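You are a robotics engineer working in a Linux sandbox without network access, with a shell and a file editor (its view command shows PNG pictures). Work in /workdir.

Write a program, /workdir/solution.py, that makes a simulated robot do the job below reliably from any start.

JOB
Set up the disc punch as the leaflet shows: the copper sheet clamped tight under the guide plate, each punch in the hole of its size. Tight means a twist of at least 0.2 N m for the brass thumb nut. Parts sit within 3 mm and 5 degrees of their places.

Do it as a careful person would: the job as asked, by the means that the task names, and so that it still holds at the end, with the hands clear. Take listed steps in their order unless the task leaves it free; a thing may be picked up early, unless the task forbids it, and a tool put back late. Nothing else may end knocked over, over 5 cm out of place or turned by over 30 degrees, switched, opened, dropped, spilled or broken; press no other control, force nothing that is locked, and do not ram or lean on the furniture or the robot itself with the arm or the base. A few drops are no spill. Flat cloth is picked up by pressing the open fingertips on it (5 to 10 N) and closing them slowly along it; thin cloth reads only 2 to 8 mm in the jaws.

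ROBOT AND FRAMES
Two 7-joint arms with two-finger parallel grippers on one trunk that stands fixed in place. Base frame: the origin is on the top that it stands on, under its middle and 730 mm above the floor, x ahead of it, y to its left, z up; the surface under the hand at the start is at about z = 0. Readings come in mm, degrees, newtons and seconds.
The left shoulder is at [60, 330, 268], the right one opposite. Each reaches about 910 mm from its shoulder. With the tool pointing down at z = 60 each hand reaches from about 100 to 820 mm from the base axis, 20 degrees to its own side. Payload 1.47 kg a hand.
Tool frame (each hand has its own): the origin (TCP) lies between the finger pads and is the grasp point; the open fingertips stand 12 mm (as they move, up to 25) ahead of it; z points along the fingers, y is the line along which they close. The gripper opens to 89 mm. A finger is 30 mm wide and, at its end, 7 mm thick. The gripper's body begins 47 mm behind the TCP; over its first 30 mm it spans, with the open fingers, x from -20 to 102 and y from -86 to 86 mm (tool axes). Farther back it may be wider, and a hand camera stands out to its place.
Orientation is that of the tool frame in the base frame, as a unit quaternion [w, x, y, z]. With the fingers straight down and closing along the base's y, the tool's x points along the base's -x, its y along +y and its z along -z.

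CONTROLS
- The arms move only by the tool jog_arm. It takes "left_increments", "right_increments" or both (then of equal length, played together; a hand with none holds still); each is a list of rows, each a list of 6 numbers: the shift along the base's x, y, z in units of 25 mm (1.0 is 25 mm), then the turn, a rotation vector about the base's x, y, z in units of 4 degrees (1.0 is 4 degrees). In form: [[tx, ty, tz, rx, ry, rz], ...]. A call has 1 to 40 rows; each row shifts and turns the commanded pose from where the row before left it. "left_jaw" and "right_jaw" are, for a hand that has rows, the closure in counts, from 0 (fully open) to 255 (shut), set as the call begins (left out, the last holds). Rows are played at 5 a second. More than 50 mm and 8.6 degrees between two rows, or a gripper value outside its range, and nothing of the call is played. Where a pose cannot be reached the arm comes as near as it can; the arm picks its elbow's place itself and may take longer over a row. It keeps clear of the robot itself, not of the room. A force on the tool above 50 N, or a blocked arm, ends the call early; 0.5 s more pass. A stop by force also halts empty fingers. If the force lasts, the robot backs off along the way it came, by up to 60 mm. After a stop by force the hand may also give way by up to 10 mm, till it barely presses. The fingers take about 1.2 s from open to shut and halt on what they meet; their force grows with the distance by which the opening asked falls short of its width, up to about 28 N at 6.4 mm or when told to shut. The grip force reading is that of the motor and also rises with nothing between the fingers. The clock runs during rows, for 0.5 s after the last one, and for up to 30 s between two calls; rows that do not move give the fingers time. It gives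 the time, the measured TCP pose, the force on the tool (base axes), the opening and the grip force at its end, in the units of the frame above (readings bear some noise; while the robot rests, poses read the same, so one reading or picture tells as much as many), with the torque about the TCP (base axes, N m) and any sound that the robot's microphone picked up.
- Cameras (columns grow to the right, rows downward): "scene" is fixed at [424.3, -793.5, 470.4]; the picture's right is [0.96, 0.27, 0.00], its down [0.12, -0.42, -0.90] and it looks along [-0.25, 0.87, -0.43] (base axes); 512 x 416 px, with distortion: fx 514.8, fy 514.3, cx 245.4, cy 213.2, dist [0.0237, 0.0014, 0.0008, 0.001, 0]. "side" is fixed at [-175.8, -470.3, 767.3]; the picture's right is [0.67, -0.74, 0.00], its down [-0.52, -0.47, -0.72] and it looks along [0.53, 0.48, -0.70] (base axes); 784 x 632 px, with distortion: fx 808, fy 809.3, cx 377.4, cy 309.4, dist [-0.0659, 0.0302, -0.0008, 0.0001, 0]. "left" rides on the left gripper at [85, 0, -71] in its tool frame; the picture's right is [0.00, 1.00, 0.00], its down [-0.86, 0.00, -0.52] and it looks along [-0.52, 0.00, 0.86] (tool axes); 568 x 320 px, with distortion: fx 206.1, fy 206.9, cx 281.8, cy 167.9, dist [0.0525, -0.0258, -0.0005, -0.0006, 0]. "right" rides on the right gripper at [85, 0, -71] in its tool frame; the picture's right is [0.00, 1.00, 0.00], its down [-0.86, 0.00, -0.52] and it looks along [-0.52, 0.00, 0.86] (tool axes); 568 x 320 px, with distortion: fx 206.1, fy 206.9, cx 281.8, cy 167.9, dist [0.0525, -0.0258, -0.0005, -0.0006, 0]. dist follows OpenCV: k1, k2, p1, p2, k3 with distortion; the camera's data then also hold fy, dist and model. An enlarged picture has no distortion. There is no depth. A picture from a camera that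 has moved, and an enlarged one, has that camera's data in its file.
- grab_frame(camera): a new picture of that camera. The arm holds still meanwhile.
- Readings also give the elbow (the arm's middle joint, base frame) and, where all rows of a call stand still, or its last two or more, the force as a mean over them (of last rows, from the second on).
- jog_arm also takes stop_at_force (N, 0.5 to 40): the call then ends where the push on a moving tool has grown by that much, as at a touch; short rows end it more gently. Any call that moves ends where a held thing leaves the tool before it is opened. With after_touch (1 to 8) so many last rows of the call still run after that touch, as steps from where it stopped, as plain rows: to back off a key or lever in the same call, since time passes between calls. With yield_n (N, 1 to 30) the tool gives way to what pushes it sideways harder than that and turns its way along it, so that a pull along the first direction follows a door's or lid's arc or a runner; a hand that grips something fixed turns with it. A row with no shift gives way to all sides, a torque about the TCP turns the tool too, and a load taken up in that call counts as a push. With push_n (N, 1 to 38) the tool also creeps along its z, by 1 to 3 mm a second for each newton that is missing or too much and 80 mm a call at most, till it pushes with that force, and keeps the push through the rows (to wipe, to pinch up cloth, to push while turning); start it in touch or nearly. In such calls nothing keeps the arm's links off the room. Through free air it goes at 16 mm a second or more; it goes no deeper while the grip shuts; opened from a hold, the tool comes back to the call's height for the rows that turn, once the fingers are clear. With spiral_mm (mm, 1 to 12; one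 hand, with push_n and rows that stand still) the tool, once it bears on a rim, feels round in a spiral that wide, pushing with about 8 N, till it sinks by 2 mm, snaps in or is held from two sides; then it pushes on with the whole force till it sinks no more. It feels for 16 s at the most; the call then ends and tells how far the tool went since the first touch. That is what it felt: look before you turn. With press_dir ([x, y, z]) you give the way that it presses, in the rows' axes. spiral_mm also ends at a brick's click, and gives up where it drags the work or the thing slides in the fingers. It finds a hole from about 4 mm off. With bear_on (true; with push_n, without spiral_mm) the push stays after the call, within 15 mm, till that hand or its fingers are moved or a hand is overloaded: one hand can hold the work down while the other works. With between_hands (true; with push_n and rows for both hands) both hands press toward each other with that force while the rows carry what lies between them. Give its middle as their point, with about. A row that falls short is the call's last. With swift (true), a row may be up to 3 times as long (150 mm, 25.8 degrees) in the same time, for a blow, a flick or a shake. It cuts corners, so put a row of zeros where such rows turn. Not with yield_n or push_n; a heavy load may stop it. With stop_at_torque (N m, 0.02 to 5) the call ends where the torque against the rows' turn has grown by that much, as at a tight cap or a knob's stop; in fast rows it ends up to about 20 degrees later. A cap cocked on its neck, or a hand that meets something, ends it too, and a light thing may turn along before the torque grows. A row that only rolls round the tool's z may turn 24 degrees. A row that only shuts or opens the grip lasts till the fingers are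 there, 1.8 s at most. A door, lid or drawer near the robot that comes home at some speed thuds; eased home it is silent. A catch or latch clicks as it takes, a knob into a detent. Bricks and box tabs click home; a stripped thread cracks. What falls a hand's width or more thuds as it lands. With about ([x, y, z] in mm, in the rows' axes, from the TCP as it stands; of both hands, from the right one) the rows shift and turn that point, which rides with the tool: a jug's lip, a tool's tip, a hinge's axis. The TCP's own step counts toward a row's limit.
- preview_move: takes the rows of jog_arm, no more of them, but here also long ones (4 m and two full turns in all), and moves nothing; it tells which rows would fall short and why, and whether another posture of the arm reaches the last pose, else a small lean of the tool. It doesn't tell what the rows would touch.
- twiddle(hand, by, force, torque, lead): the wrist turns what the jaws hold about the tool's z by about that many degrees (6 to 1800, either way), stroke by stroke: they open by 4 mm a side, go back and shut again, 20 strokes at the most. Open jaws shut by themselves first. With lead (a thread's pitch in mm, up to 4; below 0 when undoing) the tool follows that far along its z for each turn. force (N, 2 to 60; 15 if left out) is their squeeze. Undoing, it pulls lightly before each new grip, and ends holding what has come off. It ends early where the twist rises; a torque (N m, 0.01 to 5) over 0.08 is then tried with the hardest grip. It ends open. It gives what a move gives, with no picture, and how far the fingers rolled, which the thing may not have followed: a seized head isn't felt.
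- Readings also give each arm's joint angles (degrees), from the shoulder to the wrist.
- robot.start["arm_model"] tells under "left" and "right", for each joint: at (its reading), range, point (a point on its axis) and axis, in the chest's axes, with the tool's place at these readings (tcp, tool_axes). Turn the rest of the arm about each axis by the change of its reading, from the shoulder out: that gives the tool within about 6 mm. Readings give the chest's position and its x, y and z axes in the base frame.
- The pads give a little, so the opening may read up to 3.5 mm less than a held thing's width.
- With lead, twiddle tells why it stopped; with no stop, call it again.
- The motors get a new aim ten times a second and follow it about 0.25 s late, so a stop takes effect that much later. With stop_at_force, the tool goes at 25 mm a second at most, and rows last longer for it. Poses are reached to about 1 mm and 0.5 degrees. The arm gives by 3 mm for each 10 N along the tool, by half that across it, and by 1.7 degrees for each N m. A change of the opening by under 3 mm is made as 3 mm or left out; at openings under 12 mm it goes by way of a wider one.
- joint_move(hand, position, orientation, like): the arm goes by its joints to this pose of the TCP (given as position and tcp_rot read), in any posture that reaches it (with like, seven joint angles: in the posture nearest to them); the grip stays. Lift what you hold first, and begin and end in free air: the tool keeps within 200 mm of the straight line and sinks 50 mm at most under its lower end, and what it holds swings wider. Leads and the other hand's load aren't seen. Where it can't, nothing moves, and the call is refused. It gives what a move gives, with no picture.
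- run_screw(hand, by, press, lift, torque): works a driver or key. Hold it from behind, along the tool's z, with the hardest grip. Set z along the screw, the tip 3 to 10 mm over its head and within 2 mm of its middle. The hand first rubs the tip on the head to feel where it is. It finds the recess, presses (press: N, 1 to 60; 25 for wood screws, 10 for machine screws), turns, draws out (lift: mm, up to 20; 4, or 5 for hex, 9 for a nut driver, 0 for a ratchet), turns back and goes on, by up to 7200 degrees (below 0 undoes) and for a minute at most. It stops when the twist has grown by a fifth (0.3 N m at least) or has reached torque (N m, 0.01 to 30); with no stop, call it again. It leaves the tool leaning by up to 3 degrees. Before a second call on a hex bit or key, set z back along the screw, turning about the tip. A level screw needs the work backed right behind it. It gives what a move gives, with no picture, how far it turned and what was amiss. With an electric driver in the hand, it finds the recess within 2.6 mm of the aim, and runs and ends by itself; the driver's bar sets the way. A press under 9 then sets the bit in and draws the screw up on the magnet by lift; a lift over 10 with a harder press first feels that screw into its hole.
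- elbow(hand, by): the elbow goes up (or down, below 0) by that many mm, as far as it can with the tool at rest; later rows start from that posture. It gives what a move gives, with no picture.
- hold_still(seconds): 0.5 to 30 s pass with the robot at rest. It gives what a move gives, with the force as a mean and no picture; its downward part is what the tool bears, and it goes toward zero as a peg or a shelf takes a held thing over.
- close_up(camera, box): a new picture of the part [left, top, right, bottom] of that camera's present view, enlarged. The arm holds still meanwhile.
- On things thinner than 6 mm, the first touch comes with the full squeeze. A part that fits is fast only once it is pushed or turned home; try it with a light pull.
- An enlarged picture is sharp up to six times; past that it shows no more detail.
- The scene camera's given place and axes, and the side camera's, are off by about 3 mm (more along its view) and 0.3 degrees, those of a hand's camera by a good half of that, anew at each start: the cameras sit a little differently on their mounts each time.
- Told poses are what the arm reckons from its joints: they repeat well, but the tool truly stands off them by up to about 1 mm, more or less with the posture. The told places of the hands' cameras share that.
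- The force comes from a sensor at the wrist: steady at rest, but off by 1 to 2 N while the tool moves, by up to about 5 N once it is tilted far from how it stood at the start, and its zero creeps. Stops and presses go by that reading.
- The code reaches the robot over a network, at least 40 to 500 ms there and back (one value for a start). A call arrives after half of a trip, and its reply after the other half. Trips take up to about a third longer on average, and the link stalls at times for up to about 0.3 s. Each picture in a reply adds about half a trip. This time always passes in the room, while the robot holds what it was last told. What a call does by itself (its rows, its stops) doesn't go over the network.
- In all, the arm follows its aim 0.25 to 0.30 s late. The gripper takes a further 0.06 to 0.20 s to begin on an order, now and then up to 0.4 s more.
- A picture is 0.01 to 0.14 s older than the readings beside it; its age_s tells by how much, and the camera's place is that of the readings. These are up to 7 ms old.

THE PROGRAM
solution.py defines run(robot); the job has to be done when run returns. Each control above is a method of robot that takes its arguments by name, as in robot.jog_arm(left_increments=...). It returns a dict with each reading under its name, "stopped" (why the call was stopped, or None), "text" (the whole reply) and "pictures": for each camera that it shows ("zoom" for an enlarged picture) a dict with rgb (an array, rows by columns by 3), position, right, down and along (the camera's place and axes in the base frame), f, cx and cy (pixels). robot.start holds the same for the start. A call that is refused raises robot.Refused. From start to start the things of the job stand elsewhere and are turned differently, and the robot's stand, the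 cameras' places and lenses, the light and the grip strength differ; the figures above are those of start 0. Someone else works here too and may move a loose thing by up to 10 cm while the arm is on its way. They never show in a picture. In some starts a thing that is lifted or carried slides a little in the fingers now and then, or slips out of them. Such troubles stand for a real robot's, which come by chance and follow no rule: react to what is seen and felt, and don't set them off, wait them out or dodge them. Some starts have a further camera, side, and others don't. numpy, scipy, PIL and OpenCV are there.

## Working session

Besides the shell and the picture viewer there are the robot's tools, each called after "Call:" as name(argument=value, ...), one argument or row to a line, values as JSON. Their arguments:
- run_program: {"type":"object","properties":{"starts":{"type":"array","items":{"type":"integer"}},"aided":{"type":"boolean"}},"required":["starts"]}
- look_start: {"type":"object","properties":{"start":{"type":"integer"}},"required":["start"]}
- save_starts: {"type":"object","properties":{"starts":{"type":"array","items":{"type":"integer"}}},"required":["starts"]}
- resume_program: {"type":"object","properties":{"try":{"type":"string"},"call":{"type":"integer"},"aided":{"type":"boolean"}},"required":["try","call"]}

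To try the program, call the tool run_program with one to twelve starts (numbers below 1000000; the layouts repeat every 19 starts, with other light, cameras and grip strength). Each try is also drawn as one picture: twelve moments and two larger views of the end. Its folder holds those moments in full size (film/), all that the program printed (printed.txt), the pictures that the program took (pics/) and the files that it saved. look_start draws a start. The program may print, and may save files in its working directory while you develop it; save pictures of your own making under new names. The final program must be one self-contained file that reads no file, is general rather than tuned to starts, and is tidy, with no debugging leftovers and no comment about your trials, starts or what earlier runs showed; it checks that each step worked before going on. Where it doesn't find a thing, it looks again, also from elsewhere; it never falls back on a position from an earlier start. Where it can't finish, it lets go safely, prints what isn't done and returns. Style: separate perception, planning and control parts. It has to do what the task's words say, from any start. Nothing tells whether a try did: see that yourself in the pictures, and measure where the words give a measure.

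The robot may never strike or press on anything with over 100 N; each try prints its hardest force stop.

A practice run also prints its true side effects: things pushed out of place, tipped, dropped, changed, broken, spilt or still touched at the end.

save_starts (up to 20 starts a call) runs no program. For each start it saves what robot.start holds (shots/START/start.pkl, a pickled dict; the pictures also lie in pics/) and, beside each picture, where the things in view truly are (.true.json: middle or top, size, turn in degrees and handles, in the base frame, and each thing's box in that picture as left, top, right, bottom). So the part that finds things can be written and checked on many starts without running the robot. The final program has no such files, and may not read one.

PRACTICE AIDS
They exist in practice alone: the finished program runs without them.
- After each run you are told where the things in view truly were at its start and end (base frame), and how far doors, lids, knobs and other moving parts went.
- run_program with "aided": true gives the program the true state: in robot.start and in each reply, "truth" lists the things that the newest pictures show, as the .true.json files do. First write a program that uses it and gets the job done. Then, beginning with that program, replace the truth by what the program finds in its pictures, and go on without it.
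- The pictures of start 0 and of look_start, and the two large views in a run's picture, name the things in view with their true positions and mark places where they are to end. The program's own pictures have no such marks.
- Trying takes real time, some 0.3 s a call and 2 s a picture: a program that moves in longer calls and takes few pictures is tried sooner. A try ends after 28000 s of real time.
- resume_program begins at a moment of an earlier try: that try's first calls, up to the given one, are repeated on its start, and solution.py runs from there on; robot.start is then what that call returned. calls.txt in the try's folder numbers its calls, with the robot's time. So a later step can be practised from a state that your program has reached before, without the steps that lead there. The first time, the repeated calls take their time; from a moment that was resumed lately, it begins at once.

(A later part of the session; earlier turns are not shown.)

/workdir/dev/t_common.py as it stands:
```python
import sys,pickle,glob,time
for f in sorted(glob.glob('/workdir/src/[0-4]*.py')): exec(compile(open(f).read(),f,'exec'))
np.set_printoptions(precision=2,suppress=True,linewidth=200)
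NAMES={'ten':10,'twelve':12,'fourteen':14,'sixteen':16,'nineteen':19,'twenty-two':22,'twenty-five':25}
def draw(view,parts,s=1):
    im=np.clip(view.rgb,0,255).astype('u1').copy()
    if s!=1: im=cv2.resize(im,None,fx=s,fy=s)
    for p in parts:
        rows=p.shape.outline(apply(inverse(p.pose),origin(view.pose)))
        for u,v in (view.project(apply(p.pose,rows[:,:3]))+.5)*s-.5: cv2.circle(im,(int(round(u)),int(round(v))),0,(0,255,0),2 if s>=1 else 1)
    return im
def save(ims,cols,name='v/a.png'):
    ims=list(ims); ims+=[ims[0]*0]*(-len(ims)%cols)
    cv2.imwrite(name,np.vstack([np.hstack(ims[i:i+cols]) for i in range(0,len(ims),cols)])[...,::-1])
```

```bash
cd /workdir && cat src/30_find.py src/50_arm.py
```

```text
TABLE = Chart((-180, -520), (640, 340), 2.5)
WIDE_REACH = (6, 4, 3, 2, 1, 0.6)
CERTAIN, SURE, LIKELY, FAINT = 0.62, 0.52, 0.44, 0.28  # shares of its outline that show of a part


def find_die(views):
    """The die has the guide plate's holes, but a dark base shows at both of its ends."""
    matches = find_pattern(TABLE, TABLE.merge(views, "pale", DIE.height),
                           stencil(DIE, 0, TABLE.step), DIE.height, range(0, 360, 5), 2)

    def base_shows(frame):
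        ends = apply(frame, [(-90, 0, 0), (90, 0, 0)])
        return np.mean([Chart.around(end, 6, 2).merge(views, "black", DIE_BASE.height).mean()
                        for end in ends])

    frames = [frame for likeness, frame in matches if likeness > 0.65 and base_shows(frame) > 0.25]
    if not frames:
        return None
    return fitted(views, DIE, max(frames, key=base_shows), freedom(yaw=3), WIDE_REACH)


def find_mount_error(views, die):
    """The die's pose and the error of the camera's mount, from close views on several sides."""
    starts = [searched([view], DIE, die.pose, lattice((9, 9, 0), 1.5), 1.5).pose for view in views]
    return fit(views, DIE.outline, np.mean(starts, axis=0), freedom(yaw=2, mount=2), (7, *WIDE_REACH))


def find_leaflet(views, die):
    """The pose of the middle of the leaflet's foot, which stands behind the die."""
    expected = apply(die.pose, (0, 110, 0))
    chart = Chart.around(expected, np.array([90, 340]), 2.0)
    card = stencil(Slab("leaflet", LEAFLET_WIDTH, 40, 0), 20, chart.step)[:16]
    yaws = yaw_of(die.pose) + np.arange(-12, 12.1, 1.0)
    likeness, frame = find_pattern(chart, chart.merge(views, "pale", 0), card, 0, yaws, 1)[0]
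    return frame @ pose((0, 5, 0)) if likeness > 0.4 else None


def slab_guesses(views, shape, heights):
    """Rough poses at which the sheet or the guide plate may lie, likeliest first."""
    feature, margin, turn = ("copper", 10, 180) if shape is SHEET else ("pale", 0, 360)
    pattern = stencil(shape, margin, TABLE.step)
    guesses = [Part(shape, frame, likeness) for z in heights for likeness, frame in
               find_pattern(TABLE, TABLE.merge(views, feature, z), pattern, z, range(0, turn, 5), 2)]
    return ranked(guess for guess in guesses if guess.quality > 0.5)


def mark(shape, attitude):
    """The colour by which a round part shows from above, and the point of the part where that lies."""
    if shape is NUT:
        return "brass", -4 * UP
    return ("black", -Punch.cap / 2 * UP) if tilt_of(attitude) < 135 else ("pale", -Punch.height * UP)


def spot_of(part):
    """The point by which a part is found."""
    return part.top if isinstance(part.shape, Slab) else apply(part.pose, mark(part.shape, part.pose)[1])


def kin(shape):
    return PUNCHES.values() if isinstance(shape, Punch) else (shape,)


def round_guesses(views, shape, heights, attitude=UPRIGHT, chart=TABLE):
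    colour, point = mark(shape, attitude)
    return [Part(shape, shifted(attitude, spot - apply(attitude, point)), strength)
            for strength, spot in find_spots(views, colour, chart, heights, 0.17)]


def identify_upright(views, guess, radii=(9, 9, 0)):
    """The upright part, of the guess's kind but of any size, that fits best near the guess."""
    views = [view for view in views if view.shows(guess.top)]
    rough = ranked(searched(views, shape, guess.pose, lattice(radii, 1.5), 1.5) for shape in kin(guess.shape))
    return best_of(fitted(views, part.shape, part.pose, freedom(z=3)) for part in rough[:3])


def attitudes(tilts):
    """Turns that tip an upright part by these angles, to all sides."""
    for tilt in tilts:
        count = max(1, round(20 * np.sin(np.radians(tilt))))
        yield from (pose(turn=tilt * direction(360 * k / count)) for k in range(count))


def identify_fallen(views, guess):
    """The round part, in any attitude, that fits best near the guess."""
    shape, spot = guess.shape, spot_of(guess)

    def doubt(near):
        buried = any(solid.distance(spot_of(near)) < 4 for solid in views[0].screens)
        return 0.3 * buried + length(near.top - guess.top) / 80 - near.quality

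    heights = np.arange(2, spot[2] + 35, 3.0)
    nearby = round_guesses(views, shape, heights, guess.pose, Chart.around(spot, 42, 1.5))
    tilts = (0, 25, 50, 70, 90, 115, 150, 180) if shape is NUT else range(0, 181, 18)
    starts = (pose(spot_of(near)) @ turn @ pose(-mark(shape, guess.pose)[1])
              for near in sorted(nearby or [guess], key=doubt)[:2] for turn in attitudes(tilts))
    rough = ranked(searched(views, shape, start, lattice((4, 4, 6), 2), 2) for start in starts)
    free, reaches = freedom(z=4, tilt=12, yaw=12), (3, 3, 2, 1.5, 1, 0.6)
    best = best_of(fitted(views, shape, part.pose, free, reaches) for part in [guess, *rough[:18]])
    return best_of(fitted(views, other, best.pose, free) for other in kin(shape))


def identify_slab(views, guess):
    """The slab, flat or tilted and with either face up, that fits best near the guess."""
    shape, free = guess.shape, freedom(z=8, tilt=8, yaw=5)
    best = fitted(views, shape, guess.pose, free, WIDE_REACH)
    for face, spin in itertools.product(faces(shape), (0, 180) if shape.holes else (0,)):
        if best.quality < 0.75:
            start = guess.pose @ face @ level((0, 0, 0), spin)
            rough = ranked(searched(views, shape, start @ turn, lattice((9, 9, 12), 3), 3)
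                           for turn in attitudes((0, 12, 24, 36)))
            best = best_of([best] + [fitted(views, shape, part.pose, free, WIDE_REACH) for part in rough[:8]])
    return best


def identify(views, guess):
    """The part that fits best to what close views show at a guess."""
    if isinstance(guess.shape, Slab):
        part = identify_slab(views, guess)
    else:
        part = identify_upright(views, Part(guess.shape, level(guess.top)), (6, 6, 3))
        if part.quality < CERTAIN or abs(part.bottom - 2.5) > 5:
            fallen = identify_fallen(views, guess)
            if fallen.quality > part.quality + (0 if tilt_of(fallen.pose) > 30 else 0.1):
                part = fallen
    if tilt_of(part.pose) < (2 if isinstance(part.shape, Slab) else 7):
        upright = level(part.top, yaw_of(part.pose))
        part = fitted(views, part.shape, upright, freedom(z=2, yaw=1), (1.5, 1, 0.6))
    if part.bottom < 2:
        part.pose = shifted(part.pose, -part.bottom * UP)
    return part if part.quality > LIKELY else None


def follow_up(view, part):
    """The part as one close view shows it, or None unless it is still about where it was."""
    start = searched([view], part.shape, part.pose, lattice((4, 4, 0), 1.0), 1.0).pose
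    seen = fitted([view], part.shape, start, freedom(xy=2, z=0.5, yaw=2), (1.5, 1, 0.6))
    unmoved = length(seen.top - part.top) < 2.5
    return seen if seen.quality > (FAINT if unmoved else LIKELY) else None


def seen_again(views, part):
    """A part that has been put on, as the views show it, or None. Its neighbours may hide much of it."""
    seen = fitted(views, part.shape, part.pose, freedom(xy=1, z=2, yaw=2), (2.5, 2, 1, 0.6))
    return seen if seen.quality > FAINT else None


def work_error(views, work):
    """How far the die or the plate shows from where it is: the arm errs at each pose in its own way."""
    seen = fitted(views, work.shape, work.pose, freedom(xy=1, z=0.6, yaw=0.5), (2.5, 2, 1.5, 1, 0.6))
    return seen.pose @ inverse(work.pose) if seen.quality > LIKELY else np.eye(4)


def grip_seen(view, shape, grip):
    """A held part's pose in the tool's frame. It can only have sunk and turned between the pads."""
    def outline(eye):
        rows = shape.outline(eye)
        between_pads = np.abs(rows[:, :3] @ grip[1, :3]) < shape.width / 2 - 0.8
        past_pads = ~between_pads & (length(apply(grip, rows[:, :3])[:, ::2]) > 28)
        return np.vstack([rows[between_pads], rows[past_pads][::2]])

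    def fitted_from(start, free):
        frame, _ = fit(views, outline, start, np.pad(free, (0, 6)), (1.5, 1, 0.6))
        turned = length(turn_of(frame @ inverse(grip)))
        return Part(shape, frame, agreement(views, outline, frame) - min(turned, 10) / 150)

    views, down, pads = [view.from_tool()], -view.tool[2, :3], pose(20 * UP)
    kept = fitted_from(grip, [0.7, 0.3, 0.6, 0, 0, 0])
    slides = np.outer(np.arange(-6, 26), down)[:, None] + lattice((1, 0, 0), 1.0)

    def best_turned(turns):
        rough = (searched(views, shape, pads @ pose(turn=(0, turn, 0)) @ inverse(pads) @ grip,
                          slides.reshape(-1, 3), 1.0) for turn in turns)
        return best_of(fitted_from(part.pose, [0.7, 0.3, 2, 0, 3, 0]) for part in rough)

    slid = best_turned(range(-30, 31, 3))
    if max(slid.quality, kept.quality) < LIKELY:
        slid = best_turned(range(-80, 81, 4))
    return slid if slid.quality > max(kept.quality + 0.08, FAINT + 0.1) else kept


# ======================================================================================
# Control
# ======================================================================================


class Setback(Exception):
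    """A step didn't work; a new look at the table and another go may mend it."""


class Unfinished(Exception):
    """The job can't be carried on."""


class Arm:
    """One arm with its gripper and camera."""

    def __init__(self, robot, hand):
        self.robot, self.hand = robot, hand
        self.camera = HandCamera()
        self.load, self.least_opening = None, 0.0
        self.park = arm_pose(hand, 300, 50 * SIDES[hand], 350)
        self.read(robot.start)

    def read(self, reply):
        """Takes in the readings of a reply and gives the reason for its stop, if any."""
        w, x, y, z = reply[f"{self.hand}_tcp_rot"]
        turn = Rotation.from_quat([x, y, z, w]).as_rotvec(degrees=True)
        self.tool = pose(reply[f"{self.hand}_position"], turn)
        self.opening = reply[f"{self.hand}_gripper_width"]
        self.twist = SIDES[self.hand] * reply[f"{self.hand}_joint angles"][6]
        self.elbow = np.array(reply[f"{self.hand}_elbow"])
        stop = reply["stopped"] or ""
        if self.load and ("left the tool" in stop or self.opening < self.least_opening):
            name, self.load = self.load.shape.name, None
            raise Setback(f"the {name} left the fingers")
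        return stop

    def rows(self, poses, step=np.inf, turn=np.inf):
        rows = []
        for start, end in zip([self.tool, *poses], poses):
            shift, spin = origin(end) - origin(start), turn_of(end @ inverse(start))
            count = int(max(length(shift) / step, length(spin) / turn)) + 1
            rows += [(np.r_[shift / 25, spin / 4] / count).tolist()] * count
        return rows

    def jog(self, poses, step=30.0, rest=0, opening=None, **options):
        """Moves through poses, then rests for so many rows. Gives the reason for a stop, if any."""
        if opening is not None:
            options[f"{self.hand}_jaw"] = int(np.clip(round(255 * (1 - opening / FULL_OPENING)), 0, 255))
        rows = self.rows(poses, step, 8.0) + [[0.0] * 6] * rest
        for first in range(0, len(rows), 40):
            options[f"{self.hand}_increments"] = rows[first:first + 40]
            stop = self.read(self.robot.jog_arm(**options))
            if stop:
                return stop
        return ""

    def move(self, poses, **options):
        """Moves through free air. Tells whether the last pose was reached."""
        stop = self.jog(poses, **options)
        if stop:
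            raise Setback(f"the {self.hand} hand was stopped: {stop}")
        return length(origin(self.tool) - origin(poses[-1])) < 4

    def follow(self, route, **options):
        """Goes along a route, and back again if it falls short. Tells whether it got to the end."""
        if self.move(route, rest=1, **options):
            return True
        reached = np.argmin([np.linalg.norm((tool - self.tool) * [100, 100, 100, 1]) for tool in route])
        self.move(route[max(reached - 1, 0)::-1])
        return False

    def reaches(self, route, then=(), margin=0.0):
        """Whether a route can be gone, and the poses after it, also if these are nearer by a margin."""
        inward = margin * direction(bearing(SHOULDERS[self.hand] - origin(route[-1])))
        spare = [shifted(tool, inward) for tool in (*then[::-1], route[-1]) if margin]
        rows = self.rows([*route[::-4][::-1], *then, *spare])
        return "fall short" not in self.robot.preview_move(**{f"{self.hand}_increments": rows})["text"]

    def settle(self, goal):
        """Creeps up on a pose as closely as the motors allow. Tells whether it is in reach."""
        for _ in range(4):
            if not self.move([goal], step=8, rest=1):
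                return False
            if length((origin(self.tool) - origin(goal))[:2]) < 0.3:
                break
        return True

    def touch(self, goal, force, step=1.2):
        """Goes slowly to a pose, or as far as the first touch. Tells whether it touched."""
        return bool(self.jog([goal], step=step, stop_at_force=force))

    def rise(self, height, step=12.0):
        self.move(way_up(self.tool, height), step=step)

    def set_opening(self, opening):
        if abs(opening - self.opening) > 1.5:
            self.jog([], rest=2 + int(abs(opening - self.opening) / 14), opening=opening)

    def press(self, force, poses=(), **options):
        """Bears down with a force, at rest or while moving through poses."""
        self.jog(poses, push_n=force, press_dir=[0, 0, -1], **options)

    def grip(self, load, lies_flat=False):
        """Closes the fingers, on the thin sheet only lightly. Tells whether they hold the load."""
        aim, give, loss = (load.width - 2.4, 0.45, 2.0) if load.shape is SHEET else (0, 1.7, 4.0)
        if lies_flat:
            self.press(6, rest=6, bear_on=True)
            self.press(6, rest=8, bear_on=True, opening=aim)
        else:
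            self.set_opening(aim)
        if -give < self.opening - load.width < 1.2:
            self.load, self.least_opening = load, load.width - loss
            return True
        self.set_opening(max(self.opening, load.width) + RELEASE_PLAY)
        return False

    def release(self):
        opening, self.load = self.load.width + RELEASE_PLAY, None
        self.jog([], rest=4, opening=opening)

    def screw(self, **limit):
        """Turns the nut between the fingers clockwise. Gives the reason for a stop, if any."""
        return self.read(self.robot.twiddle(hand=self.hand, by=1800, lead=THREAD_LEAD, **limit))

    def unwind(self):
        """Brings the wrist to the middle of its range."""
        self.move([self.tool @ level((0, 0, 0), turn) for turn in np.linspace(0, self.twist, 4)[1:]])

    def stand_by(self):
        """From wherever it starts, draws in above the table and then swings to its parking pose."""
        start = arm_coordinates(self.hand, self.tool)
        start[3] += 360 * round((180 + self.twist - start[3]) / 360)
        end = arm_coordinates(self.hand, self.park)
        drawn_in = np.array([end[0], start[1], end[2], start[3], 0, 0])
        self.move(sweep(self.hand, start, drawn_in) + sweep(self.hand, drawn_in, end), opening=FULL_OPENING)
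        self.square_up()

    def square_up(self):
        """At the parking pose, takes the posture with the elbow straight up."""
        x, y, z, w = Rotation.from_matrix(self.park[:3, :3]).as_quat().tolist()
        self.read(self.robot.joint_move(hand=self.hand, position=origin(self.park).tolist(),
                                        orientation=[w, x, y, z], like=[-50, -30, 0, 125, 0, 85, 0]))

    def raise_elbow(self):
        sag = Posture(self.hand, self.tool).elbow[2] - self.elbow[2]
        if sag > 30:
            self.read(self.robot.elbow(hand=self.hand, by=float(sag)))

    def view(self, box):
        picture = self.robot.close_up(camera=self.hand, box=box)["pictures"]["zoom"]
        tool = self.tool.copy()
        axes = np.array([picture["right"], picture["down"], picture["along"]]).T
        tool[:3, :3] = axes @ HandCamera.NOMINAL[:3, :3].T
        return View(picture, self.camera, tool)

    def look(self, point, radius):
        return self.view(self.camera.box_around(self.tool, point, radius))

    def look_over_table(self, x):
        """From a lookout, the strip of the table about x that the fingers don't hide."""
        middle = HandCamera.CENTRE[0] + SIDES[self.hand] * min(0.6 * (self.tool[0, 3] - x), 102)
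        return self.view([int(middle) - 178, 0, int(middle) + 178, 200])
```

```bash
cd /workdir && ls runs | tail -8 && cat runs/044_start14/printed.txt | head -40 && cat dev/sabot.py && cat dev/harness.py | head -120
```

```text
041_start0
042_start0
043_start0
043_start2
044_start10
044_start14
044_start16
044_start4
[230] Setback: the thumb nut doesn't show in its place.
[336] Setback: the thumb nut doesn't show in its place.
^^^^^^^
  File "solution.py", line 1440, in view
    picture = self.robot.close_up(camera=self.hand, box=box)["pictures"]["zoom"]
              ~~~~~~~~~~~~~~~~~~~^^^^^^^^^^^^^^^^^^^^^^^^^^^
  File "solution.py", line 1971, in g
    if _L['calls'] > _G.get('_MAX', 1500): raise RuntimeError('call cap')
                                           ^^^^^^^^^^^^^^^^^^^^^^^^^^^^^^
RuntimeError: call cap

[1501] cpu 300s

# ---------------- sabotage: drops parts ----------------
SETBACKS_ALLOWED = 22
_S = dict(rng=None, dropped=set(), step=None, plan=None)
_DROP = globals().get('_DROP', lambda i, rng: rng.random() < (0.7 if i < 2 else 0.5))
def _let_go(arm, where):
    load, arm.load = arm.load, None
    _say('SABOTAGE', load.shape.name, where, _T(arm.tool))
    return load
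_pick0 = Job.pick
def _pick(j, part, step):
    if _S['rng'] is None: _S['rng'] = np.random.default_rng(int(abs(j.scene.die.top[0]) * 1e4) + globals().get('_SEED', 0))
    if not _pick0(j, part, step): return False
    rng = _S['rng']
    if step not in _S['dropped']:
        _S['dropped'].add(step)
        if STEPS.index(step) == globals().get('_REAR'):
            h = j.arm.hand; T = arm_pose(h, rng.uniform(215, 250), -SIDES[h] * rng.uniform(105, 135), j.arm.tool[2, 3], 180, -12)
            if j.travel(T):
                load = _let_go(j.arm, 'rear'); j.arm.jog([], rest=4, opening=load.width + 8)
                raise Setback('sabotage')
            _say('no way to the rear')
        elif _DROP(STEPS.index(step), rng):
            if rng.random() < 0.3:
                load = _let_go(j.arm, 'lift'); j.arm.jog([], rest=4, opening=load.width + 4)
                raise Setback('sabotage')
            _S['plan'] = rng.uniform(0.05, 0.9)
    return True
Job.pick = _pick
_move0 = Arm.move
def _move(a, poses, **k):
    if a.load and _S['plan'] and len(poses) > 2:
        n = max(1, int(_S['plan'] * (len(poses) - 1))); _S['plan'] = None
        _move0(a, poses[:n], **k)
        load = _let_go(a, f'route {n}/{len(poses)}')
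        if isinstance(load.shape, Slab): a.jog([], rest=4, opening=load.width + 4)
        else: a.jog(poses[n:n + 3], opening=load.width + 4)
        raise Setback('sabotage')
    return _move0(a, poses, **k)
Arm.move = _move
_inst1 = Job.install
def _inst2(j, step):
    global STEPS
    try: _inst1(j, step)
    except Unfinished as e:
        print('GIVEUP ' + str(e))
        if isinstance(step.shape, Slab): raise
        j.free_hand(); _S.setdefault('skip', set()).add(step)
def _inst3(j, step):
    if step not in _S.get('skip', ()): _inst2(j, step)
Job.install = _inst3
Job.tighten = lambda j: setattr(j, 'tight', True)
_ltd = Job.left_to_do
Job.left_to_do = lambda j: _ltd(j)[len(_S.get('skip', ())):]


# ---------------- development harness ----------------
import pickle as _pk, time as _tm, traceback as _tb
np.set_printoptions(precision=1, suppress=True, linewidth=200)
_L = dict(t=0, truth=None, calls=0, views=[], events=[], job=None)
def _P(p): return 'None' if p is None else f"{p.shape.name} {p.top} yaw{yaw_of(p.pose):.1f} tilt{tilt_of(p.pose):.1f} q{p.quality:.2f}"
def _T(T): return f"{origin(T)} h{tool_angles(T)[0]:.0f} p{tool_angles(T)[1]:.0f}"
def _say(*a): print(f"[{_L['calls']}|{_L['t']:.0f}]", *a, flush=True)
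def _truth(shape, near):
    key = {10:'ten m',12:'twelve',14:'fourteen',16:'sixteen',19:'nineteen',22:'twenty-two',25:'twenty-five'}.get(shape.width) if isinstance(shape,Punch) else shape.name
    ts = [t for t in (_L['truth'] or []) if key in t['name']]
    return min(ts, key=lambda t: length(near - t['centre'])) if ts else None
def _err(p):
    t = p and _truth(p.shape, p.middle)
    return f"err{p.middle - t['centre']} ttilt{t.get('tilt',0)}" if t else ''
class _Robot:
    def __init__(s, r): s._r = r; s.start = r.start; s.Refused = r.Refused
    def __getattr__(s, n):
        f = getattr(s._r, n)
        def g(**k):
            if _L['calls'] > _G.get('_MAX', 1500): raise RuntimeError('call cap')
            r = f(**k); _L['calls'] += 1; _L['t'] = r.get('time', _L['t']); _L['truth'] = r.get('truth', _L['truth']); 
            if 'left_position' in r and n != 'preview_move': _L['prev'] = _L.get('last', r); _L['last'] = r
            if n == 'preview_move' and 'fall short' in r['text']: _say('  preview', r['text'][r['text'].index('fall short'):][10:130])
            if n in ('twiddle','elbow') or 'push_n' in k:
                h = _L['job'].arm.hand
                _say(' ', n, {a:b for a,b in k.items() if a in('torque','spiral_mm')}, r[h+'_position'], (r['stopped'] or '').split('): ')[-1][:60], r.get('fingers rolled',''), r.get(f'the {h} tool went since the first touch',''))
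            if n == 'jog_arm' and 'short' in r['text']: _say('  JOG', [l for l in r['text'].split('\n') if 'short' in l])
            snd = [l for l in r['text'].split('\n') if 'sound' in l or 'heard' in l]
            if snd: _say('  SOUND', snd)
            return r
        return g
def _wrap(owner, name, show):
    f = owner[name] if isinstance(owner, dict) else getattr(owner, name)
    def g(*a, **k):
        r = f(*a, **k); m = show(r, *a, **k)
        if m: _say(name, m)
        return r
    owner.__setitem__(name, g) if isinstance(owner, dict) else setattr(owner, name, g)
def _keep(r, v, picture, camera, tool):
    v.n = len(_L['views']); _L['views'].append(dict(rgb=cv2.imencode('.png',picture['rgb'])[1], f=picture['f'], cx=picture['cx'], cy=picture['cy'], tool=tool, hand=_L['job'].arm.hand, truth=_L['truth'], call=_L['calls']))
def _ev(kind, views, shape, frame, r):
    _L['events'].append((kind, [v.n for v in views], shape.name, frame.copy(), r and (r.shape.name, r.pose.copy(), r.quality)))
    for v in views: _L['views'][v.n]['screens'] = [(s.pose, tuple(s.half), s.round) for s in v.screens]
    return f"#{len(_L['events'])-1} "
_G = globals()
_wrap(View, '__init__', _keep)
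_wrap(_G, 'identify', lambda r, vs, g: _ev('identify', vs, g.shape, g.pose, r) + f"{g.top} -> {_P(r)} {_err(r)}")
_wrap(_G, 'follow_up', lambda r, v, p: _ev('follow', [v], p.shape, p.pose, r) + (f"d{r.top - p.top} q{r.quality:.2f} {_err(r)}" if r else 'NONE exp' + _err(p)))
_wrap(_G, 'grip_seen', lambda r, v, s, g: _ev('grip', [v], s, g, r) + f"{origin(g)} d{r.top - origin(g)} turn{turn_of(r.pose @ inverse(g))[1]:.1f} q{r.quality:.2f} {_err(Part(s, v.tool @ r.pose))}")
_wrap(_G, 'work_error', lambda r, vs, w: _ev('work', vs, w.shape, w.pose, Part(w.shape, r @ w.pose)) + f"d{origin(r @ w.pose) - w.top} {yaw_of(r):.1f}")
_wrap(Job, 'calibrate', lambda r, j: f"{j.arm.hand} {_P(j.scene.die)} mount{origin(j.arm.camera.mount) - origin(HandCamera.NOMINAL)}")
_wrap(Job, 'count_parts', lambda r, j, vs: _ev('survey', vs, DIE, j.scene.die.pose, None) + ' '.join(f"{p.shape.name[:5]}:{p.quality:.2f}" for p in j.scene.loose) + f" missing {[s.name for s in j.missing()]}")
_wrap(Arm, 'grip', lambda r, a, l, *x: f"{r} {a.hand} {l.shape.name} {_T(a.tool)} w{a.opening} f{_L['last'][a.hand+'_grip_force']}")
_wrap(Job, 'lower_into_seat', lambda r, j, t: f"{r} {_T(j.arm.tool)} off{j.arm.load.at(j.arm.tool).top - origin(t)}")
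_wrap(Job, 'drag', lambda r, j, p: _P(p) + ' ' + _T(j.arm.tool))
_wrap(Job, 'set_down', lambda r, j: _P(j.scene.loose[-1]))
_wrap(Arm, 'touch', lambda r, a, goal, force, **k: r and a.tool[2,3]-goal[2,3] > (6 if a.load else 1) and f"gap {a.tool[2,3]-goal[2,3]:.1f} {_L['last'][a.hand+'_wrist_force']} was {_L['prev'][a.hand+'_wrist_force']} {_L['last']['stopped'][:22]}")
_wrap(Job, 'take_hold', lambda r, j, p, g: not r and f"FAILED {j.arm.hand} {_T(g)} at {_T(j.arm.tool)}")
_L['chk'] = []
_wrap(_G, 'seen_again', lambda r, vs, p: _L['chk'].append((_ev('again', vs, p.shape, p.pose, r), f"{p.shape.name[:2]}:" + (f"{r.quality:.2f}/{length(r.top-p.top):.1f}" if r else 'NONE'))) if len(vs) > 1 else _ev('seat', vs, p.shape, p.pose, r) + (f"d{r.top - p.top} q{r.quality:.2f}" if r else 'NONE') + ' exp' + _err(p))
def _chk(r, j):
    c, _L['chk'] = _L['chk'], []
    return (c[0][0] if c else '') + ' '.join(x[1] for x in c) + f" done {len(j.done)}"
_wrap(Job, 'check_work', _chk)
def _plain(p): return (p.shape.name, p.pose.tolist())
_L['snaps'] = {}
def _snap(j):
    s = j.scene
    _L['snaps'][_L['calls']] = dict(die=_plain(s.die), leaflet=s.leaflet.tolist(), holders={k.name: [_plain(p) for p in v] for k, v in s.holders.items()},
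        loose=[_plain(p) for p in s.loose], done={STEPS.index(k): _plain(v) for k, v in j.done.items()}, tight=j.tight, scenery=np.array(j.scenery).tolist(),
        mounts={h: a.camera.mount.tolist() for h, a in j.arms.items()}, seen={h: v.tolist() for h, v in j.die_seen_by.items()}, hand=j.arm.hand)
def _restore(j, d):
    SH = {s.name: s for s in (DIE, SHEET, PLATE, NUT, REST, REST_BAR, STAND, *PUNCHES.values())}
    P = lambda t: Part(SH[t[0]], np.array(t[1]))
    j.done = {STEPS[k]: P(v) for k, v in d['done'].items()}
    j.scene = Scene(P(d['die']), np.array(d['leaflet']), {SH[k]: [P(p) for p in v] for k, v in d['holders'].items()}, [P(p) for p in d['loose']], list(j.done.values()))
    j.tight, j.scenery, j.arm = d['tight'], list(np.array(d['scenery'])), j.arms[d['hand']]
    for h, a in j.arms.items(): a.camera.mount = np.array(d['mounts'][h]); j.die_seen_by[h] = np.array(d['seen'][h])
_install = Job.install
def _inst(j, step, *a, **k):
    _L['job'].arm.robot.hold_still(seconds=0.5); _snap(j); _say('INSTALL', step.shape.name); return _install(j, step, *a, **k)
Job.install = _inst
_wrap(Job, '__init__', lambda r, j, robot: _L.update(job=j))
_run = run
SETBACKS_ALLOWED = 6
def run(robot):
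    try: _run(_Robot(robot))
    except Exception: _b.print(_tb.format_exc()[-400:])
    j = _L['job']
    _pk.dump(dict(views=_L['views'], events=_L['events'], mounts={h: a.camera.mount for h, a in j.arms.items()}, leaflet=j.scene and j.scene.leaflet, snaps=_L["snaps"]), open('log.pkl', 'wb'))
    print(f"cpu {_tm.process_time():.0f}s")
import builtins as _b
_out = open('trace.txt', 'w')
def print(*a, **k):
    _b.print(*a, file=_out, flush=True)
    if not k and 'sabotage' not in str(a[0]): _b.print(f"[{_L['calls']}]", str(a[0])[:130])
```

```bash
cd /workdir && awk -F'[][|]' '$2>=170 && $2<=440' runs/044_start14/trace.txt | grep -vE "preview" | cut -c1-170; ls runs/044_start14 runs/044_start14/film
```

```text
[188|346] count_parts #13 thumb:0.70 thumb:0.61 16 mm:0.74 19 mm:0.73 22 mm:0.71 25 mm:0.69 14 mm:0.68 12 mm:0.68 10 mm:0.67 missing []
[197|361] work_error #14 d[ 0.2 -0.5 -0.6] 0.0
[197|361] check_work #15 gu:0.82/0.8 done 2
[198|363] INSTALL thumb nut
[207|375] identify #16 [257.1  21.2  11.5] -> thumb nut [257.1  21.   17. ] yaw0.0 tilt0.0 q0.53 err[ 0.1  0.  -0.5] ttilt180
[211|383] follow_up #17 d[-0.2  0.2 -0.1] q0.42 err[-0.1  0.2 -0.6] ttilt180
[217|395] grip True right thumb nut [257.3  21.1  27.8] h-117 p-0 w25.6 f27.2
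[221|400] grip_seen #18 [ 0.1 -0.  11. ] d[-0.1  0.  -0.3] turn-0.0 q0.42 err[0.5 0.  0.5] ttilt180
[222|400] work_error #19 d[-0.  -0.3  0.2] -0.1
[227|411] lower_into_seat True [418.   17.4  70.4] h-135 p0 off[-0.2 -0.1 -3.1]
[230|415] seen_again #20 NONE experr[ 0.2 -0.2  7. ] ttilt180
[276|496] identify #21 [485.   87.5  27. ] -> None 
[285|509] identify #22 [495.   5.  52.] -> None 
[294|523] identify #23 [420.   22.5  32. ] -> thumb nut [417.8  18.5  48.8] yaw-0.7 tilt0.0 q0.77 err[-0.2  0.5 -6.7] ttilt180
[294|523] count_parts #24 thumb:0.71 19 mm:0.74 16 mm:0.73 22 mm:0.69 25 mm:0.69 14 mm:0.69 12 mm:0.68 10 mm:0.65 thumb:0.77 missing []
[303|538] work_error #25 d[ 0.1 -0.3 -0.9] -0.1
[303|538] check_work #26 gu:0.85/1.1 done 2
[304|539] INSTALL thumb nut
[313|551] identify #27 [417.8  18.5  48.8] -> thumb nut [417.7  18.2  48.6] yaw-0.0 tilt0.0 q0.77 err[-0.3  0.2 -6.9] ttilt180
[317|562] follow_up #28 d[-0.2 -0.1  0.1] q0.60 err[-0.5  0.1 -6.8] ttilt180
[323|573] grip True left thumb nut [417.6  17.6  66.9] h139 p0 w25.6 f27.2
[327|577] grip_seen #29 [ 0.4  0.  17.6] d[-0.2  0.1 -0.1] turn0.0 q0.48 err[ 0.1 -0.2 -5.6] ttilt179
[328|577] work_error #30 d[ 0.2 -0.5 -0.4] -0.1
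[333|587] lower_into_seat True [417.8  17.2  74.7] h135 p-0 off[-0.2  0.1 -4.9]
[336|592] seen_again #31 NONE experr[-0.1  0.4  7. ] ttilt180
[383|670] identify #32 [415.  15.  47.] -> thumb nut [418.   17.3  49.5] yaw0.0 tilt0.0 q0.78 err[ 0.   0.3 -6. ] ttilt180
[383|670] count_parts #33 thumb:0.71 19 mm:0.75 16 mm:0.74 25 mm:0.70 14 mm:0.69 10 mm:0.69 22 mm:0.69 12 mm:0.67 thumb:0.78 missing []
[392|685] work_error #34 d[ 0.1 -0.5 -0.5] -0.0
[392|685] check_work #35 gu:0.83/0.6 done 2
[393|687] INSTALL thumb nut
[402|698] identify #36 [418.   17.3  49.5] -> thumb nut [418.   17.2  49.2] yaw0.0 tilt0.0 q0.78 err[ 0.   0.2 -6.3] ttilt180
[406|709] follow_up #37 d[ 0.1  0.2 -0.1] q0.78 err[ 0.2  0.4 -6.3] ttilt180
[412|720] grip True right thumb nut [418.4  18.5  67.3] h-131 p-0 w25.6 f26.5
[416|724] grip_seen #38 [-0.7  0.  17.8] d[-0. -0.  0.] turn0.0 q0.44 err[ 0.  -0.1 -6. ] ttilt179
[417|724] work_error #39 d[-0.4 -0.4 -0. ] -0.1
[422|734] lower_into_seat True [417.6  18.1  75.7] h-120 p0 off[-0.5  0.1 -4.6]
[425|738] seen_again #40 d[-0.1 -0.2 -0.3] q0.29 experr[ 0.2 -0.2  7. ] ttilt180
[426|740] INSTALL thumb nut
[435|755] identify #41 [ 298.7 -328.3   16. ] -> thumb nut [ 299.1 -328.3   17. ] yaw0.0 tilt0.0 q0.84 err[ 0.1 -0.3 -0.5] ttilt0
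[439|762] follow_up #42 d[-0.1  0.3 -0. ] q0.91 err[ 0.   0.  -0.5] ttilt0
runs/044_start14:
calls.txt
film
film.png
log.pkl
pics
printed.txt
solution.py
trace.txt

runs/044_start14/film:
00_0s.png
01_58s.png
02_154s.png
03_243s.png
04_387s.png
05_604s.png
06_933s.png
07_1158s.png
08_1429s.png
09_1767s.png
10_2416s.png
11_2819s.png
```

```bash
cd /workdir && grep -E "rear" runs/044_start*/trace.txt | cut -c1-170; cat dev/ev.py
```

```text
runs/044_start10/trace.txt:[546|1106] no way to the rear
runs/044_start14/trace.txt:[803|1459] no way to the rear
runs/044_start16/trace.txt:[592|1081] no way to the rear
runs/044_start4/trace.txt:[746|1487] no way to the rear
"""usage: ev.py run_dir scale cols event...   draws logged events (result overlay)"""
exec(open('/workdir/dev/t_common.py').read())
SH={s.name:s for s in (DIE,SHEET,PLATE,NUT,*PUNCHES.values())}
def load(run):
    L=pickle.load(open(f'/workdir/runs/{run}/log.pkl','rb'))
    cams={h:HandCamera() for h in L['mounts']}
    for h in cams: cams[h].mount=L['mounts'][h]
    def view(n):
        d=L['views'][n]; v=View(dict(d,rgb=cv2.imdecode(d['rgb'],1)),cams[d['hand']],d['tool']); v.n=n; v.screens=[Solid(*s) for s in d.get('screens',())]; v.truth=d['truth']; v.hand=d['hand']; return v
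    L['view']=view
    return L
if __name__=='__main__' and len(sys.argv)>3:
    L=load(sys.argv[1]); s=float(sys.argv[2]); ims=[]
    for e in sys.argv[4:]:
        if e[0]=='v': ims.append(draw(L['view'](int(e[1:])),[],s)); continue
        bare=e[0]=='b'
        kind,ns,name,frame,res=L['events'][int(e.lstrip('b'))]
        part=Part(SH[res[0]],res[1]) if res else Part(SH[name],frame)
        print(e,kind,ns,name,res and round(res[2],2))
        for n in ns:
            v=L['view'](n)
            ims.append(draw(v.from_tool() if kind=='grip' else v,[] if bare else [part],s))
    save(ims,int(sys.argv[3]))
```

```bash
cd /workdir && python dev/ev.py 044_start14 0.5 6 b16 16 b23 23 && cat dev/t_common.py
```

```text
b16 identify [49, 50, 51] thumb nut 0.53
16 identify [49, 50, 51] thumb nut 0.53
b23 identify [73, 74, 75] thumb nut 0.77
23 identify [73, 74, 75] thumb nut 0.77
import sys,pickle,glob,time
for f in sorted(glob.glob('/workdir/src/[0-4]*.py')): exec(compile(open(f).read(),f,'exec'))
np.set_printoptions(precision=2,suppress=True,linewidth=200)
NAMES={'ten':10,'twelve':12,'fourteen':14,'sixteen':16,'nineteen':19,'twenty-two':22,'twenty-five':25}
def draw(view,parts,s=1):
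    im=np.clip(view.rgb,0,255).astype('u1').copy()
    if s!=1: im=cv2.resize(im,None,fx=s,fy=s)
    for p in parts:
        rows=p.shape.outline(apply(inverse(p.pose),origin(view.pose)))
        for u,v in (view.project(apply(p.pose,rows[:,:3]))+.5)*s-.5: cv2.circle(im,(int(round(u)),int(round(v))),0,(0,255,0),2 if s>=1 else 1)
    return im
def save(ims,cols,name='v/a.png'):
    ims=list(ims); ims+=[ims[0]*0]*(-len(ims)%cols)
    cv2.imwrite(name,np.vstack([np.hstack(ims[i:i+cols]) for i in range(0,len(ims),cols)])[...,::-1])
```

View /workdir/v/a.png

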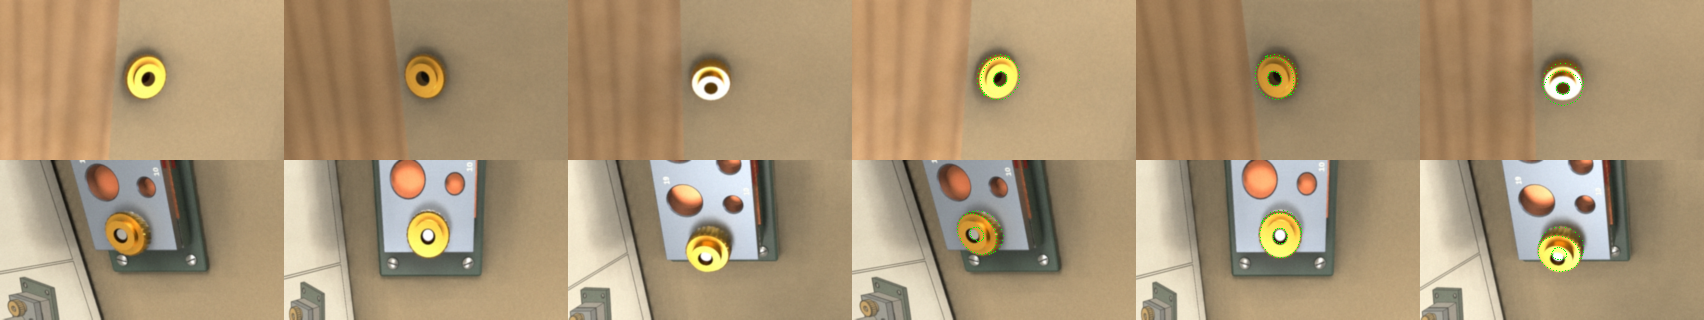

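```bash
cd /workdir && cat src/20_see.py
```

```text
# ======================================================================================
# Perception
# ======================================================================================


class HandCamera:
    """A camera on a gripper. Its mount is corrected once it has been calibrated."""

    FOCAL, CENTRE, SIZE = np.array([206.1, 206.9]), np.array([281.8, 167.9]), np.array([568, 320])
    NOMINAL = pose((85.25, 0, -71), (0, -31.14, 0)) @ level((0, 0, 0), 90)

    def __init__(self):
        self.mount = self.NOMINAL

    def box_around(self, tool, point, radius):
        """The part of the camera's frame that shows a ball about the point."""
        local = apply(inverse(tool @ self.mount), point)
        half = self.FOCAL[1] * radius * length(local) / local[2] ** 2
        half = np.clip(half / self.SIZE[1], 1 / 12, 1 / 2) * self.SIZE
        middle = np.clip(self.CENTRE + self.FOCAL * local[:2] / local[2], half, self.SIZE - half)
        return [int(edge) for edge in (*(middle - half), *(middle + half))]


class View:
    """An enlarged picture, and where the tool stood when it was taken."""

    def __init__(self, picture, camera, tool):
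        self.rgb = cv2.GaussianBlur(picture["rgb"].astype(np.float32), (0, 0), 0.8)
        self.focal, self.centre = picture["f"], np.array([picture["cx"], picture["cy"]])
        self.camera, self.tool, self.screens = camera, tool, ()

    @property
    def pose(self):
        return self.tool @ self.camera.mount

    def from_tool(self):
        """The same view with the tool's frame in place of the base frame."""
        view = self.past([replace(solid, pose=inverse(self.tool) @ solid.pose) for solid in self.screens])
        view.tool = np.eye(4)
        return view

    def past(self, screens):
        """The same view, in which no edges are looked for behind these solids."""
        view = copy.copy(self)
        view.screens = screens
        return view

    def unhidden(self, points):
        """Which of the points the camera sees past its screens."""
        clear = np.ones(len(points), bool)
        if self.screens and len(points):
            sight = origin(self.pose) - points
            reach = np.linspace(0, min(160, length(sight).min()), 40)
            rays = points + reach[:, None, None] * unit(sight)
            middle, radius = rays.mean(axis=1), length(np.ptp(points, axis=0))
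            for solid in self.screens:
                if solid.distance(middle).min() < radius:
                    clear &= solid.distance(rays).min(axis=0) > 1.5
        return clear

    def pixels(self, local):
        return self.centre + self.focal * local[..., :2] / np.maximum(local[..., 2:], 1.0)

    def project(self, points):
        return self.pixels(apply(inverse(self.pose), points))

    def inside(self, pixels):
        return ((pixels >= 1) & (pixels <= np.array(self.rgb.shape[1::-1]) - 2)).all(axis=-1)

    def shows(self, point):
        return self.inside(self.project(point))

    def scale(self, point):
        """Pixels for each mm at the point."""
        return self.focal / max(apply(inverse(self.pose), point)[2], 20.0)

    def colours(self, pixels):
        return cv2.remap(self.rgb, pixels.astype(np.float32), None, cv2.INTER_LINEAR,
                         borderMode=cv2.BORDER_REPLICATE)

    def trace(self, outline, frame):
        """The rows of an outline that fall in the picture, their pixels and their normals."""
        to_camera = inverse(self.pose) @ frame
        rows = outline(origin(inverse(to_camera)))
        rows = rows[self.inside(self.pixels(apply(to_camera, rows[:, :3])))]
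        rows = rows[self.unhidden(apply(frame, rows[:, :3]))]
        pixels = self.pixels(apply(to_camera, rows[:, :3]))
        along = unit(self.pixels(apply(to_camera, rows[:, :3] + 0.1 * rows[:, 3:6])) - pixels)
        return rows, pixels, along[:, ::-1] * [-1, 1]

    @cached_property
    def relative(self):
        """Colours as shares of the picture's middle colour, which takes out light and cast."""
        return (self.rgb + 2) / np.median(self.rgb[::4, ::4] + 2, axis=(0, 1))

    @cached_property
    def black(self):
        tone = 1.75 * self.relative[..., 0] - 0.75 * self.relative[..., 2]
        stroke = 2 * int(self.focal / 250) + 3
        brush = cv2.getStructuringElement(cv2.MORPH_ELLIPSE, (stroke, stroke))
        return ramp(cv2.morphologyEx(tone, cv2.MORPH_OPEN, brush), 0.8, 0.35)

    @cached_property
    def brass(self):
        glare = 0.5 * ramp(self.rgb[..., 1], 180, 220)
        return np.maximum(ramp(self.relative[..., 2] / self.relative[..., 1], 0.72, 0.56), glare)

    @cached_property
    def copper(self):
        glare = 0.5 * ramp(self.rgb[..., 0], 215, 245)
        return np.maximum(ramp(self.relative[..., 0] / self.relative[..., 1], 1.18, 1.36), glare)

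    @cached_property
    def pale(self):
        return np.log(self.relative[..., 2])


def ramp(values, zero, one):
    return np.clip((values - zero) / (one - zero), 0, 1).astype(np.float32)


class Chart:
    """A grid over the table, onto which views are drawn as if all stood at one height."""

    def __init__(self, low, high, step):
        self.low, self.step = np.array(low[:2], float), step
        self.size = tuple(int(n) for n in (np.array(high[:2]) - self.low) / step + 1)

    @classmethod
    def around(cls, point, radius, step):
        return cls(point[:2] - radius, point[:2] + radius, step)

    def point(self, column, row, z):
        return np.r_[self.low + self.step * np.array([column, row]), z]

    def draw(self, view, image, z):
        to_camera = inverse(view.pose) @ pose(self.point(0, 0, z))
        lens = np.array([[view.focal, 0, view.centre[0]], [0, view.focal, view.centre[1]], UP])
        warp = lens @ (to_camera[:3, [0, 1, 3]] * [self.step, self.step, 1])
        return cv2.warpPerspective(image, warp, self.size, borderValue=np.nan,
                                   flags=cv2.INTER_LINEAR | cv2.WARP_INVERSE_MAP)

    def merge(self, views, feature, z, doubt=0.0):
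        """The views' mean of a feature, less doubt times their spread; 0 where under two see it."""
        layers = np.array([self.draw(view, getattr(view, feature), z) for view in views])
        count = np.isfinite(layers).sum(axis=0)
        layers = np.nan_to_num(layers, copy=False)
        mean = layers.sum(axis=0) / np.maximum(count, 1)
        spread = np.sqrt(np.maximum((layers ** 2).sum(axis=0) / np.maximum(count, 1) - mean ** 2, 0))
        return np.where(count >= 2, mean - doubt * spread, 0).astype(np.float32)


def find_spots(views, feature, chart, heights, least):
    """Small lumps of a colour on which the views agree: (strength, point), strongest first."""
    def blurred(layer, sigma):
        return cv2.GaussianBlur(layer, (0, 0), sigma / chart.step)

    layers = (np.maximum(chart.merge(views, feature, z, doubt=0.8), 0) for z in heights)
    volume = np.array([blurred(layer, 4.5) - blurred(layer, 18) for layer in layers])
    volume = ndimage.gaussian_filter1d(volume, 0.7, axis=0, mode="nearest")
    window = 2 * int(9 / chart.step) + 1
    peaks = (volume == ndimage.maximum_filter(volume, (9, window, window))) & (volume > least)
    spots = [(volume[k, row, column], chart.point(column, row, heights[k]))
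             for k, row, column in np.argwhere(peaks)]
    return sorted(spots, key=lambda spot: -spot[0])


def stencil(slab, margin, step):
    """The slab from above, as 1 on 0."""
    x, y = np.meshgrid(*(step * np.arange(-n, n + 1) for n in
                         (int((side / 2 + margin) / step) for side in (slab.length, slab.width))))
    depth = np.minimum(slab.length / 2 - abs(x), slab.width / 2 - abs(y))
    for hole_x, hole_y, radius in slab.holes:
        depth = np.minimum(depth, np.hypot(x - hole_x, y - hole_y) - radius)
    return ramp(depth, -step, step)


def find_pattern(chart, layer, pattern, z, yaws, count):
    """The poses at which a pattern is most like a chart's layer: (likeness, pose), best first."""
    side = int(np.hypot(*chart.size))
    found = []
    for yaw in yaws:
        turn = cv2.getRotationMatrix2D(np.array(chart.size) / 2, float(yaw), 1)
        turn[:, 2] += (side - np.array(chart.size)) / 2
        turned = cv2.warpAffine(layer, turn, (side, side))
        turned[::2, ::2] += 0.2  # keeps featureless areas from scoring
        likeness = cv2.matchTemplate(turned, pattern, cv2.TM_CCOEFF_NORMED)
        for _ in range(count):
            _, best, _, corner = cv2.minMaxLoc(likeness)
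            middle = np.r_[corner + (np.array(pattern.shape[::-1]) - 1) / 2, 1]
            found.append((best, level(chart.point(*cv2.invertAffineTransform(turn) @ middle, z), yaw)))
            cv2.circle(likeness, corner, int(50 / chart.step), -1, -1)
    kept = []
    for best, frame in sorted(found, key=lambda match: -match[0]):
        if all(length(origin(frame) - origin(other)) > 50 for _, other in kept):
            kept.append((best, frame))
    return kept[:count]


@dataclass
class Edges:
    """Where a view shows edges near the points of an outline."""

    view: View
    points: np.ndarray
    normals: np.ndarray
    pixels: np.ndarray
    weights: np.ndarray

    @classmethod
    def find(cls, view, outline, frame, reach):
        """Searches up to reach mm to both sides of the outline."""
        rows, pixels, normals = view.trace(outline, frame)
        points, dark = rows[:, :3], rows[:, 6:] > 0
        if not len(rows):
            return cls(view, points, normals, pixels, np.zeros(0))
        span = max(3, round(reach * view.scale(origin(frame))))
        offsets = np.arange(-span - 2, span + 3)
        colours = view.colours(pixels[:, None] + normals[:, None] * offsets[:, None])
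        change = colours[:, 2:] - colours[:, :-2]
        strength = length(change) / (colours.mean(axis=(1, 2)) + 30)[:, None]
        strength[dark & (change.sum(axis=2) < 0)] *= 0.1
        before, here, after = strength[:, :-2], strength[:, 1:-1], strength[:, 2:]
        offsets = offsets[2:-2]
        merit = np.sqrt(here) * np.exp(-0.7 * (offsets / span) ** 2) * (here >= before) * (here > after)
        best = np.arange(len(rows)), merit.argmax(axis=1)
        bend = np.minimum(before[best] - 2 * here[best] + after[best], -1e-6)
        shift = offsets[best[1]] + np.clip((before[best] - after[best]) / (2 * bend), -0.5, 0.5)
        weights = ramp(here[best], 0.03, 0.13) * (merit[best] > 0)
        return cls(view, points, normals, pixels + normals * shift[:, None], weights)

    def misses(self, frame, mount_error=np.eye(4)):
        """How far, in pixels, the edges lie from the outline at this pose."""
        local = apply(inverse(self.view.pose @ mount_error) @ frame, self.points)
        return ((self.view.pixels(local) - self.pixels) * self.normals).sum(axis=1)


def freedom(xy=5.0, z=0.0, tilt=0.0, yaw=0.0, mount=0.0):
    """How far a fit may be expected to change a pose (six numbers) and the camera's mount (six)."""
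    return np.array([xy, xy, z, tilt, tilt, yaw] + [mount] * 3 + [mount / 10] * 3)


def fit(views, outline, frame, free, reaches=(3, 2, 1, 0.6)):
    """Lays an outline on the edges that the views show. Gives its pose and the mount's error."""
    def decode(x):
        change = np.zeros(12)
        change[free > 0] = x * free[free > 0]
        moved = pose(origin(frame) + change[:3], change[3:6]) @ shifted(frame, -origin(frame))
        return moved, pose(change[6:9], change[9:])

    def misses(x):
        state = decode(x)
        return np.concatenate([each.misses(*state) for each in edges])

    x = np.zeros(np.count_nonzero(free))
    for reach in reaches if views else ():
        moved, error = decode(x)
        edges = [Edges.find(view, outline, view.pose @ inverse(view.pose @ error) @ moved, reach)
                 for view in views]
        trust = np.concatenate([each.weights for each in edges])
        tolerance = max(0.7, 0.4 * reach * np.mean([view.scale(origin(moved)) for view in views]))
        start = misses(x)
        slopes = np.array([misses(x + 1e-3 * axis) - start for axis in np.eye(len(x))]).T / 1e-3
        step = np.zeros_like(x)
        for width in tolerance * np.array([2, 1, 1]):
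            weighted = slopes.T * trust / (width ** 2 + (start + slopes @ step) ** 2)
            step = -np.linalg.solve(weighted @ slopes + 4 * np.eye(len(x)), weighted @ start + 4 * x)
        x = x + step
    return decode(x)


def agreement(views, outline, frame):
    """The share of an outline that lies on edges in the views, each of which may be a little off."""
    found = total = 0.0
    for view in views:
        edges, scale = Edges.find(view, outline, frame, 1.0), view.scale(origin(frame))
        misses = edges.misses(frame) + scale * lattice((0.6, 0.6), 0.2) @ edges.normals.T
        found += (np.exp(-(misses / max(1.1, 0.35 * scale)) ** 2) @ edges.weights).max()
        total += len(edges.weights)
    return found / max(total, 25 + 25 * min(len(views), 3))


def fitted(views, shape, frame, free, reaches=(3, 2, 1, 0.6)):
    frame, _ = fit(views, shape.outline, frame, free, reaches)
    share = agreement(views, shape.outline, frame)
    return Part(shape, frame, share ** 2 if shape is SHEET else share)  # half the sheet's edges fit the die


@cache
def lattice(radii, step):
    """Shifts on a grid that reaches so far along each axis."""
    axes = (step * np.arange(-round(radius / step), round(radius / step) + 1) for radius in radii)
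    return np.array(list(itertools.product(*axes)))


def searched(views, shape, frame, shifts, step):
    """The shape at that one of the shifts, a step apart, at which its outline has the most contrast."""
    scores, count = np.zeros(len(shifts)), 0
    for view in views:
        rows, pixels, normals = view.trace(shape.outline, frame)
        if not len(rows):
            continue
        moves = view.project(origin(frame) + shifts) - view.project(origin(frame))
        across = normals * max(1.0, 0.8 * step * view.scale(origin(frame)))
        outer, inner = (view.colours(moves[:, None] + (pixels + side * across)) for side in (1, -1))
        change = outer - inner
        contrast = np.where(rows[:, 6] > 0, change @ ONES, np.abs(change) @ ONES)
        contrast /= (outer + inner) @ ONES + 120
        scores += np.clip(contrast, 0, np.where(rows[:, 6] > 0, 0.2, 0.1)).sum(axis=1)
        count += len(rows)
    return Part(shape, shifted(frame, shifts[scores.argmax()]), scores.max() / max(count, 60))


def ranked(parts):
    return sorted(parts, key=lambda part: -part.quality)


def best_of(parts):
    return ranked(parts)[0]
```

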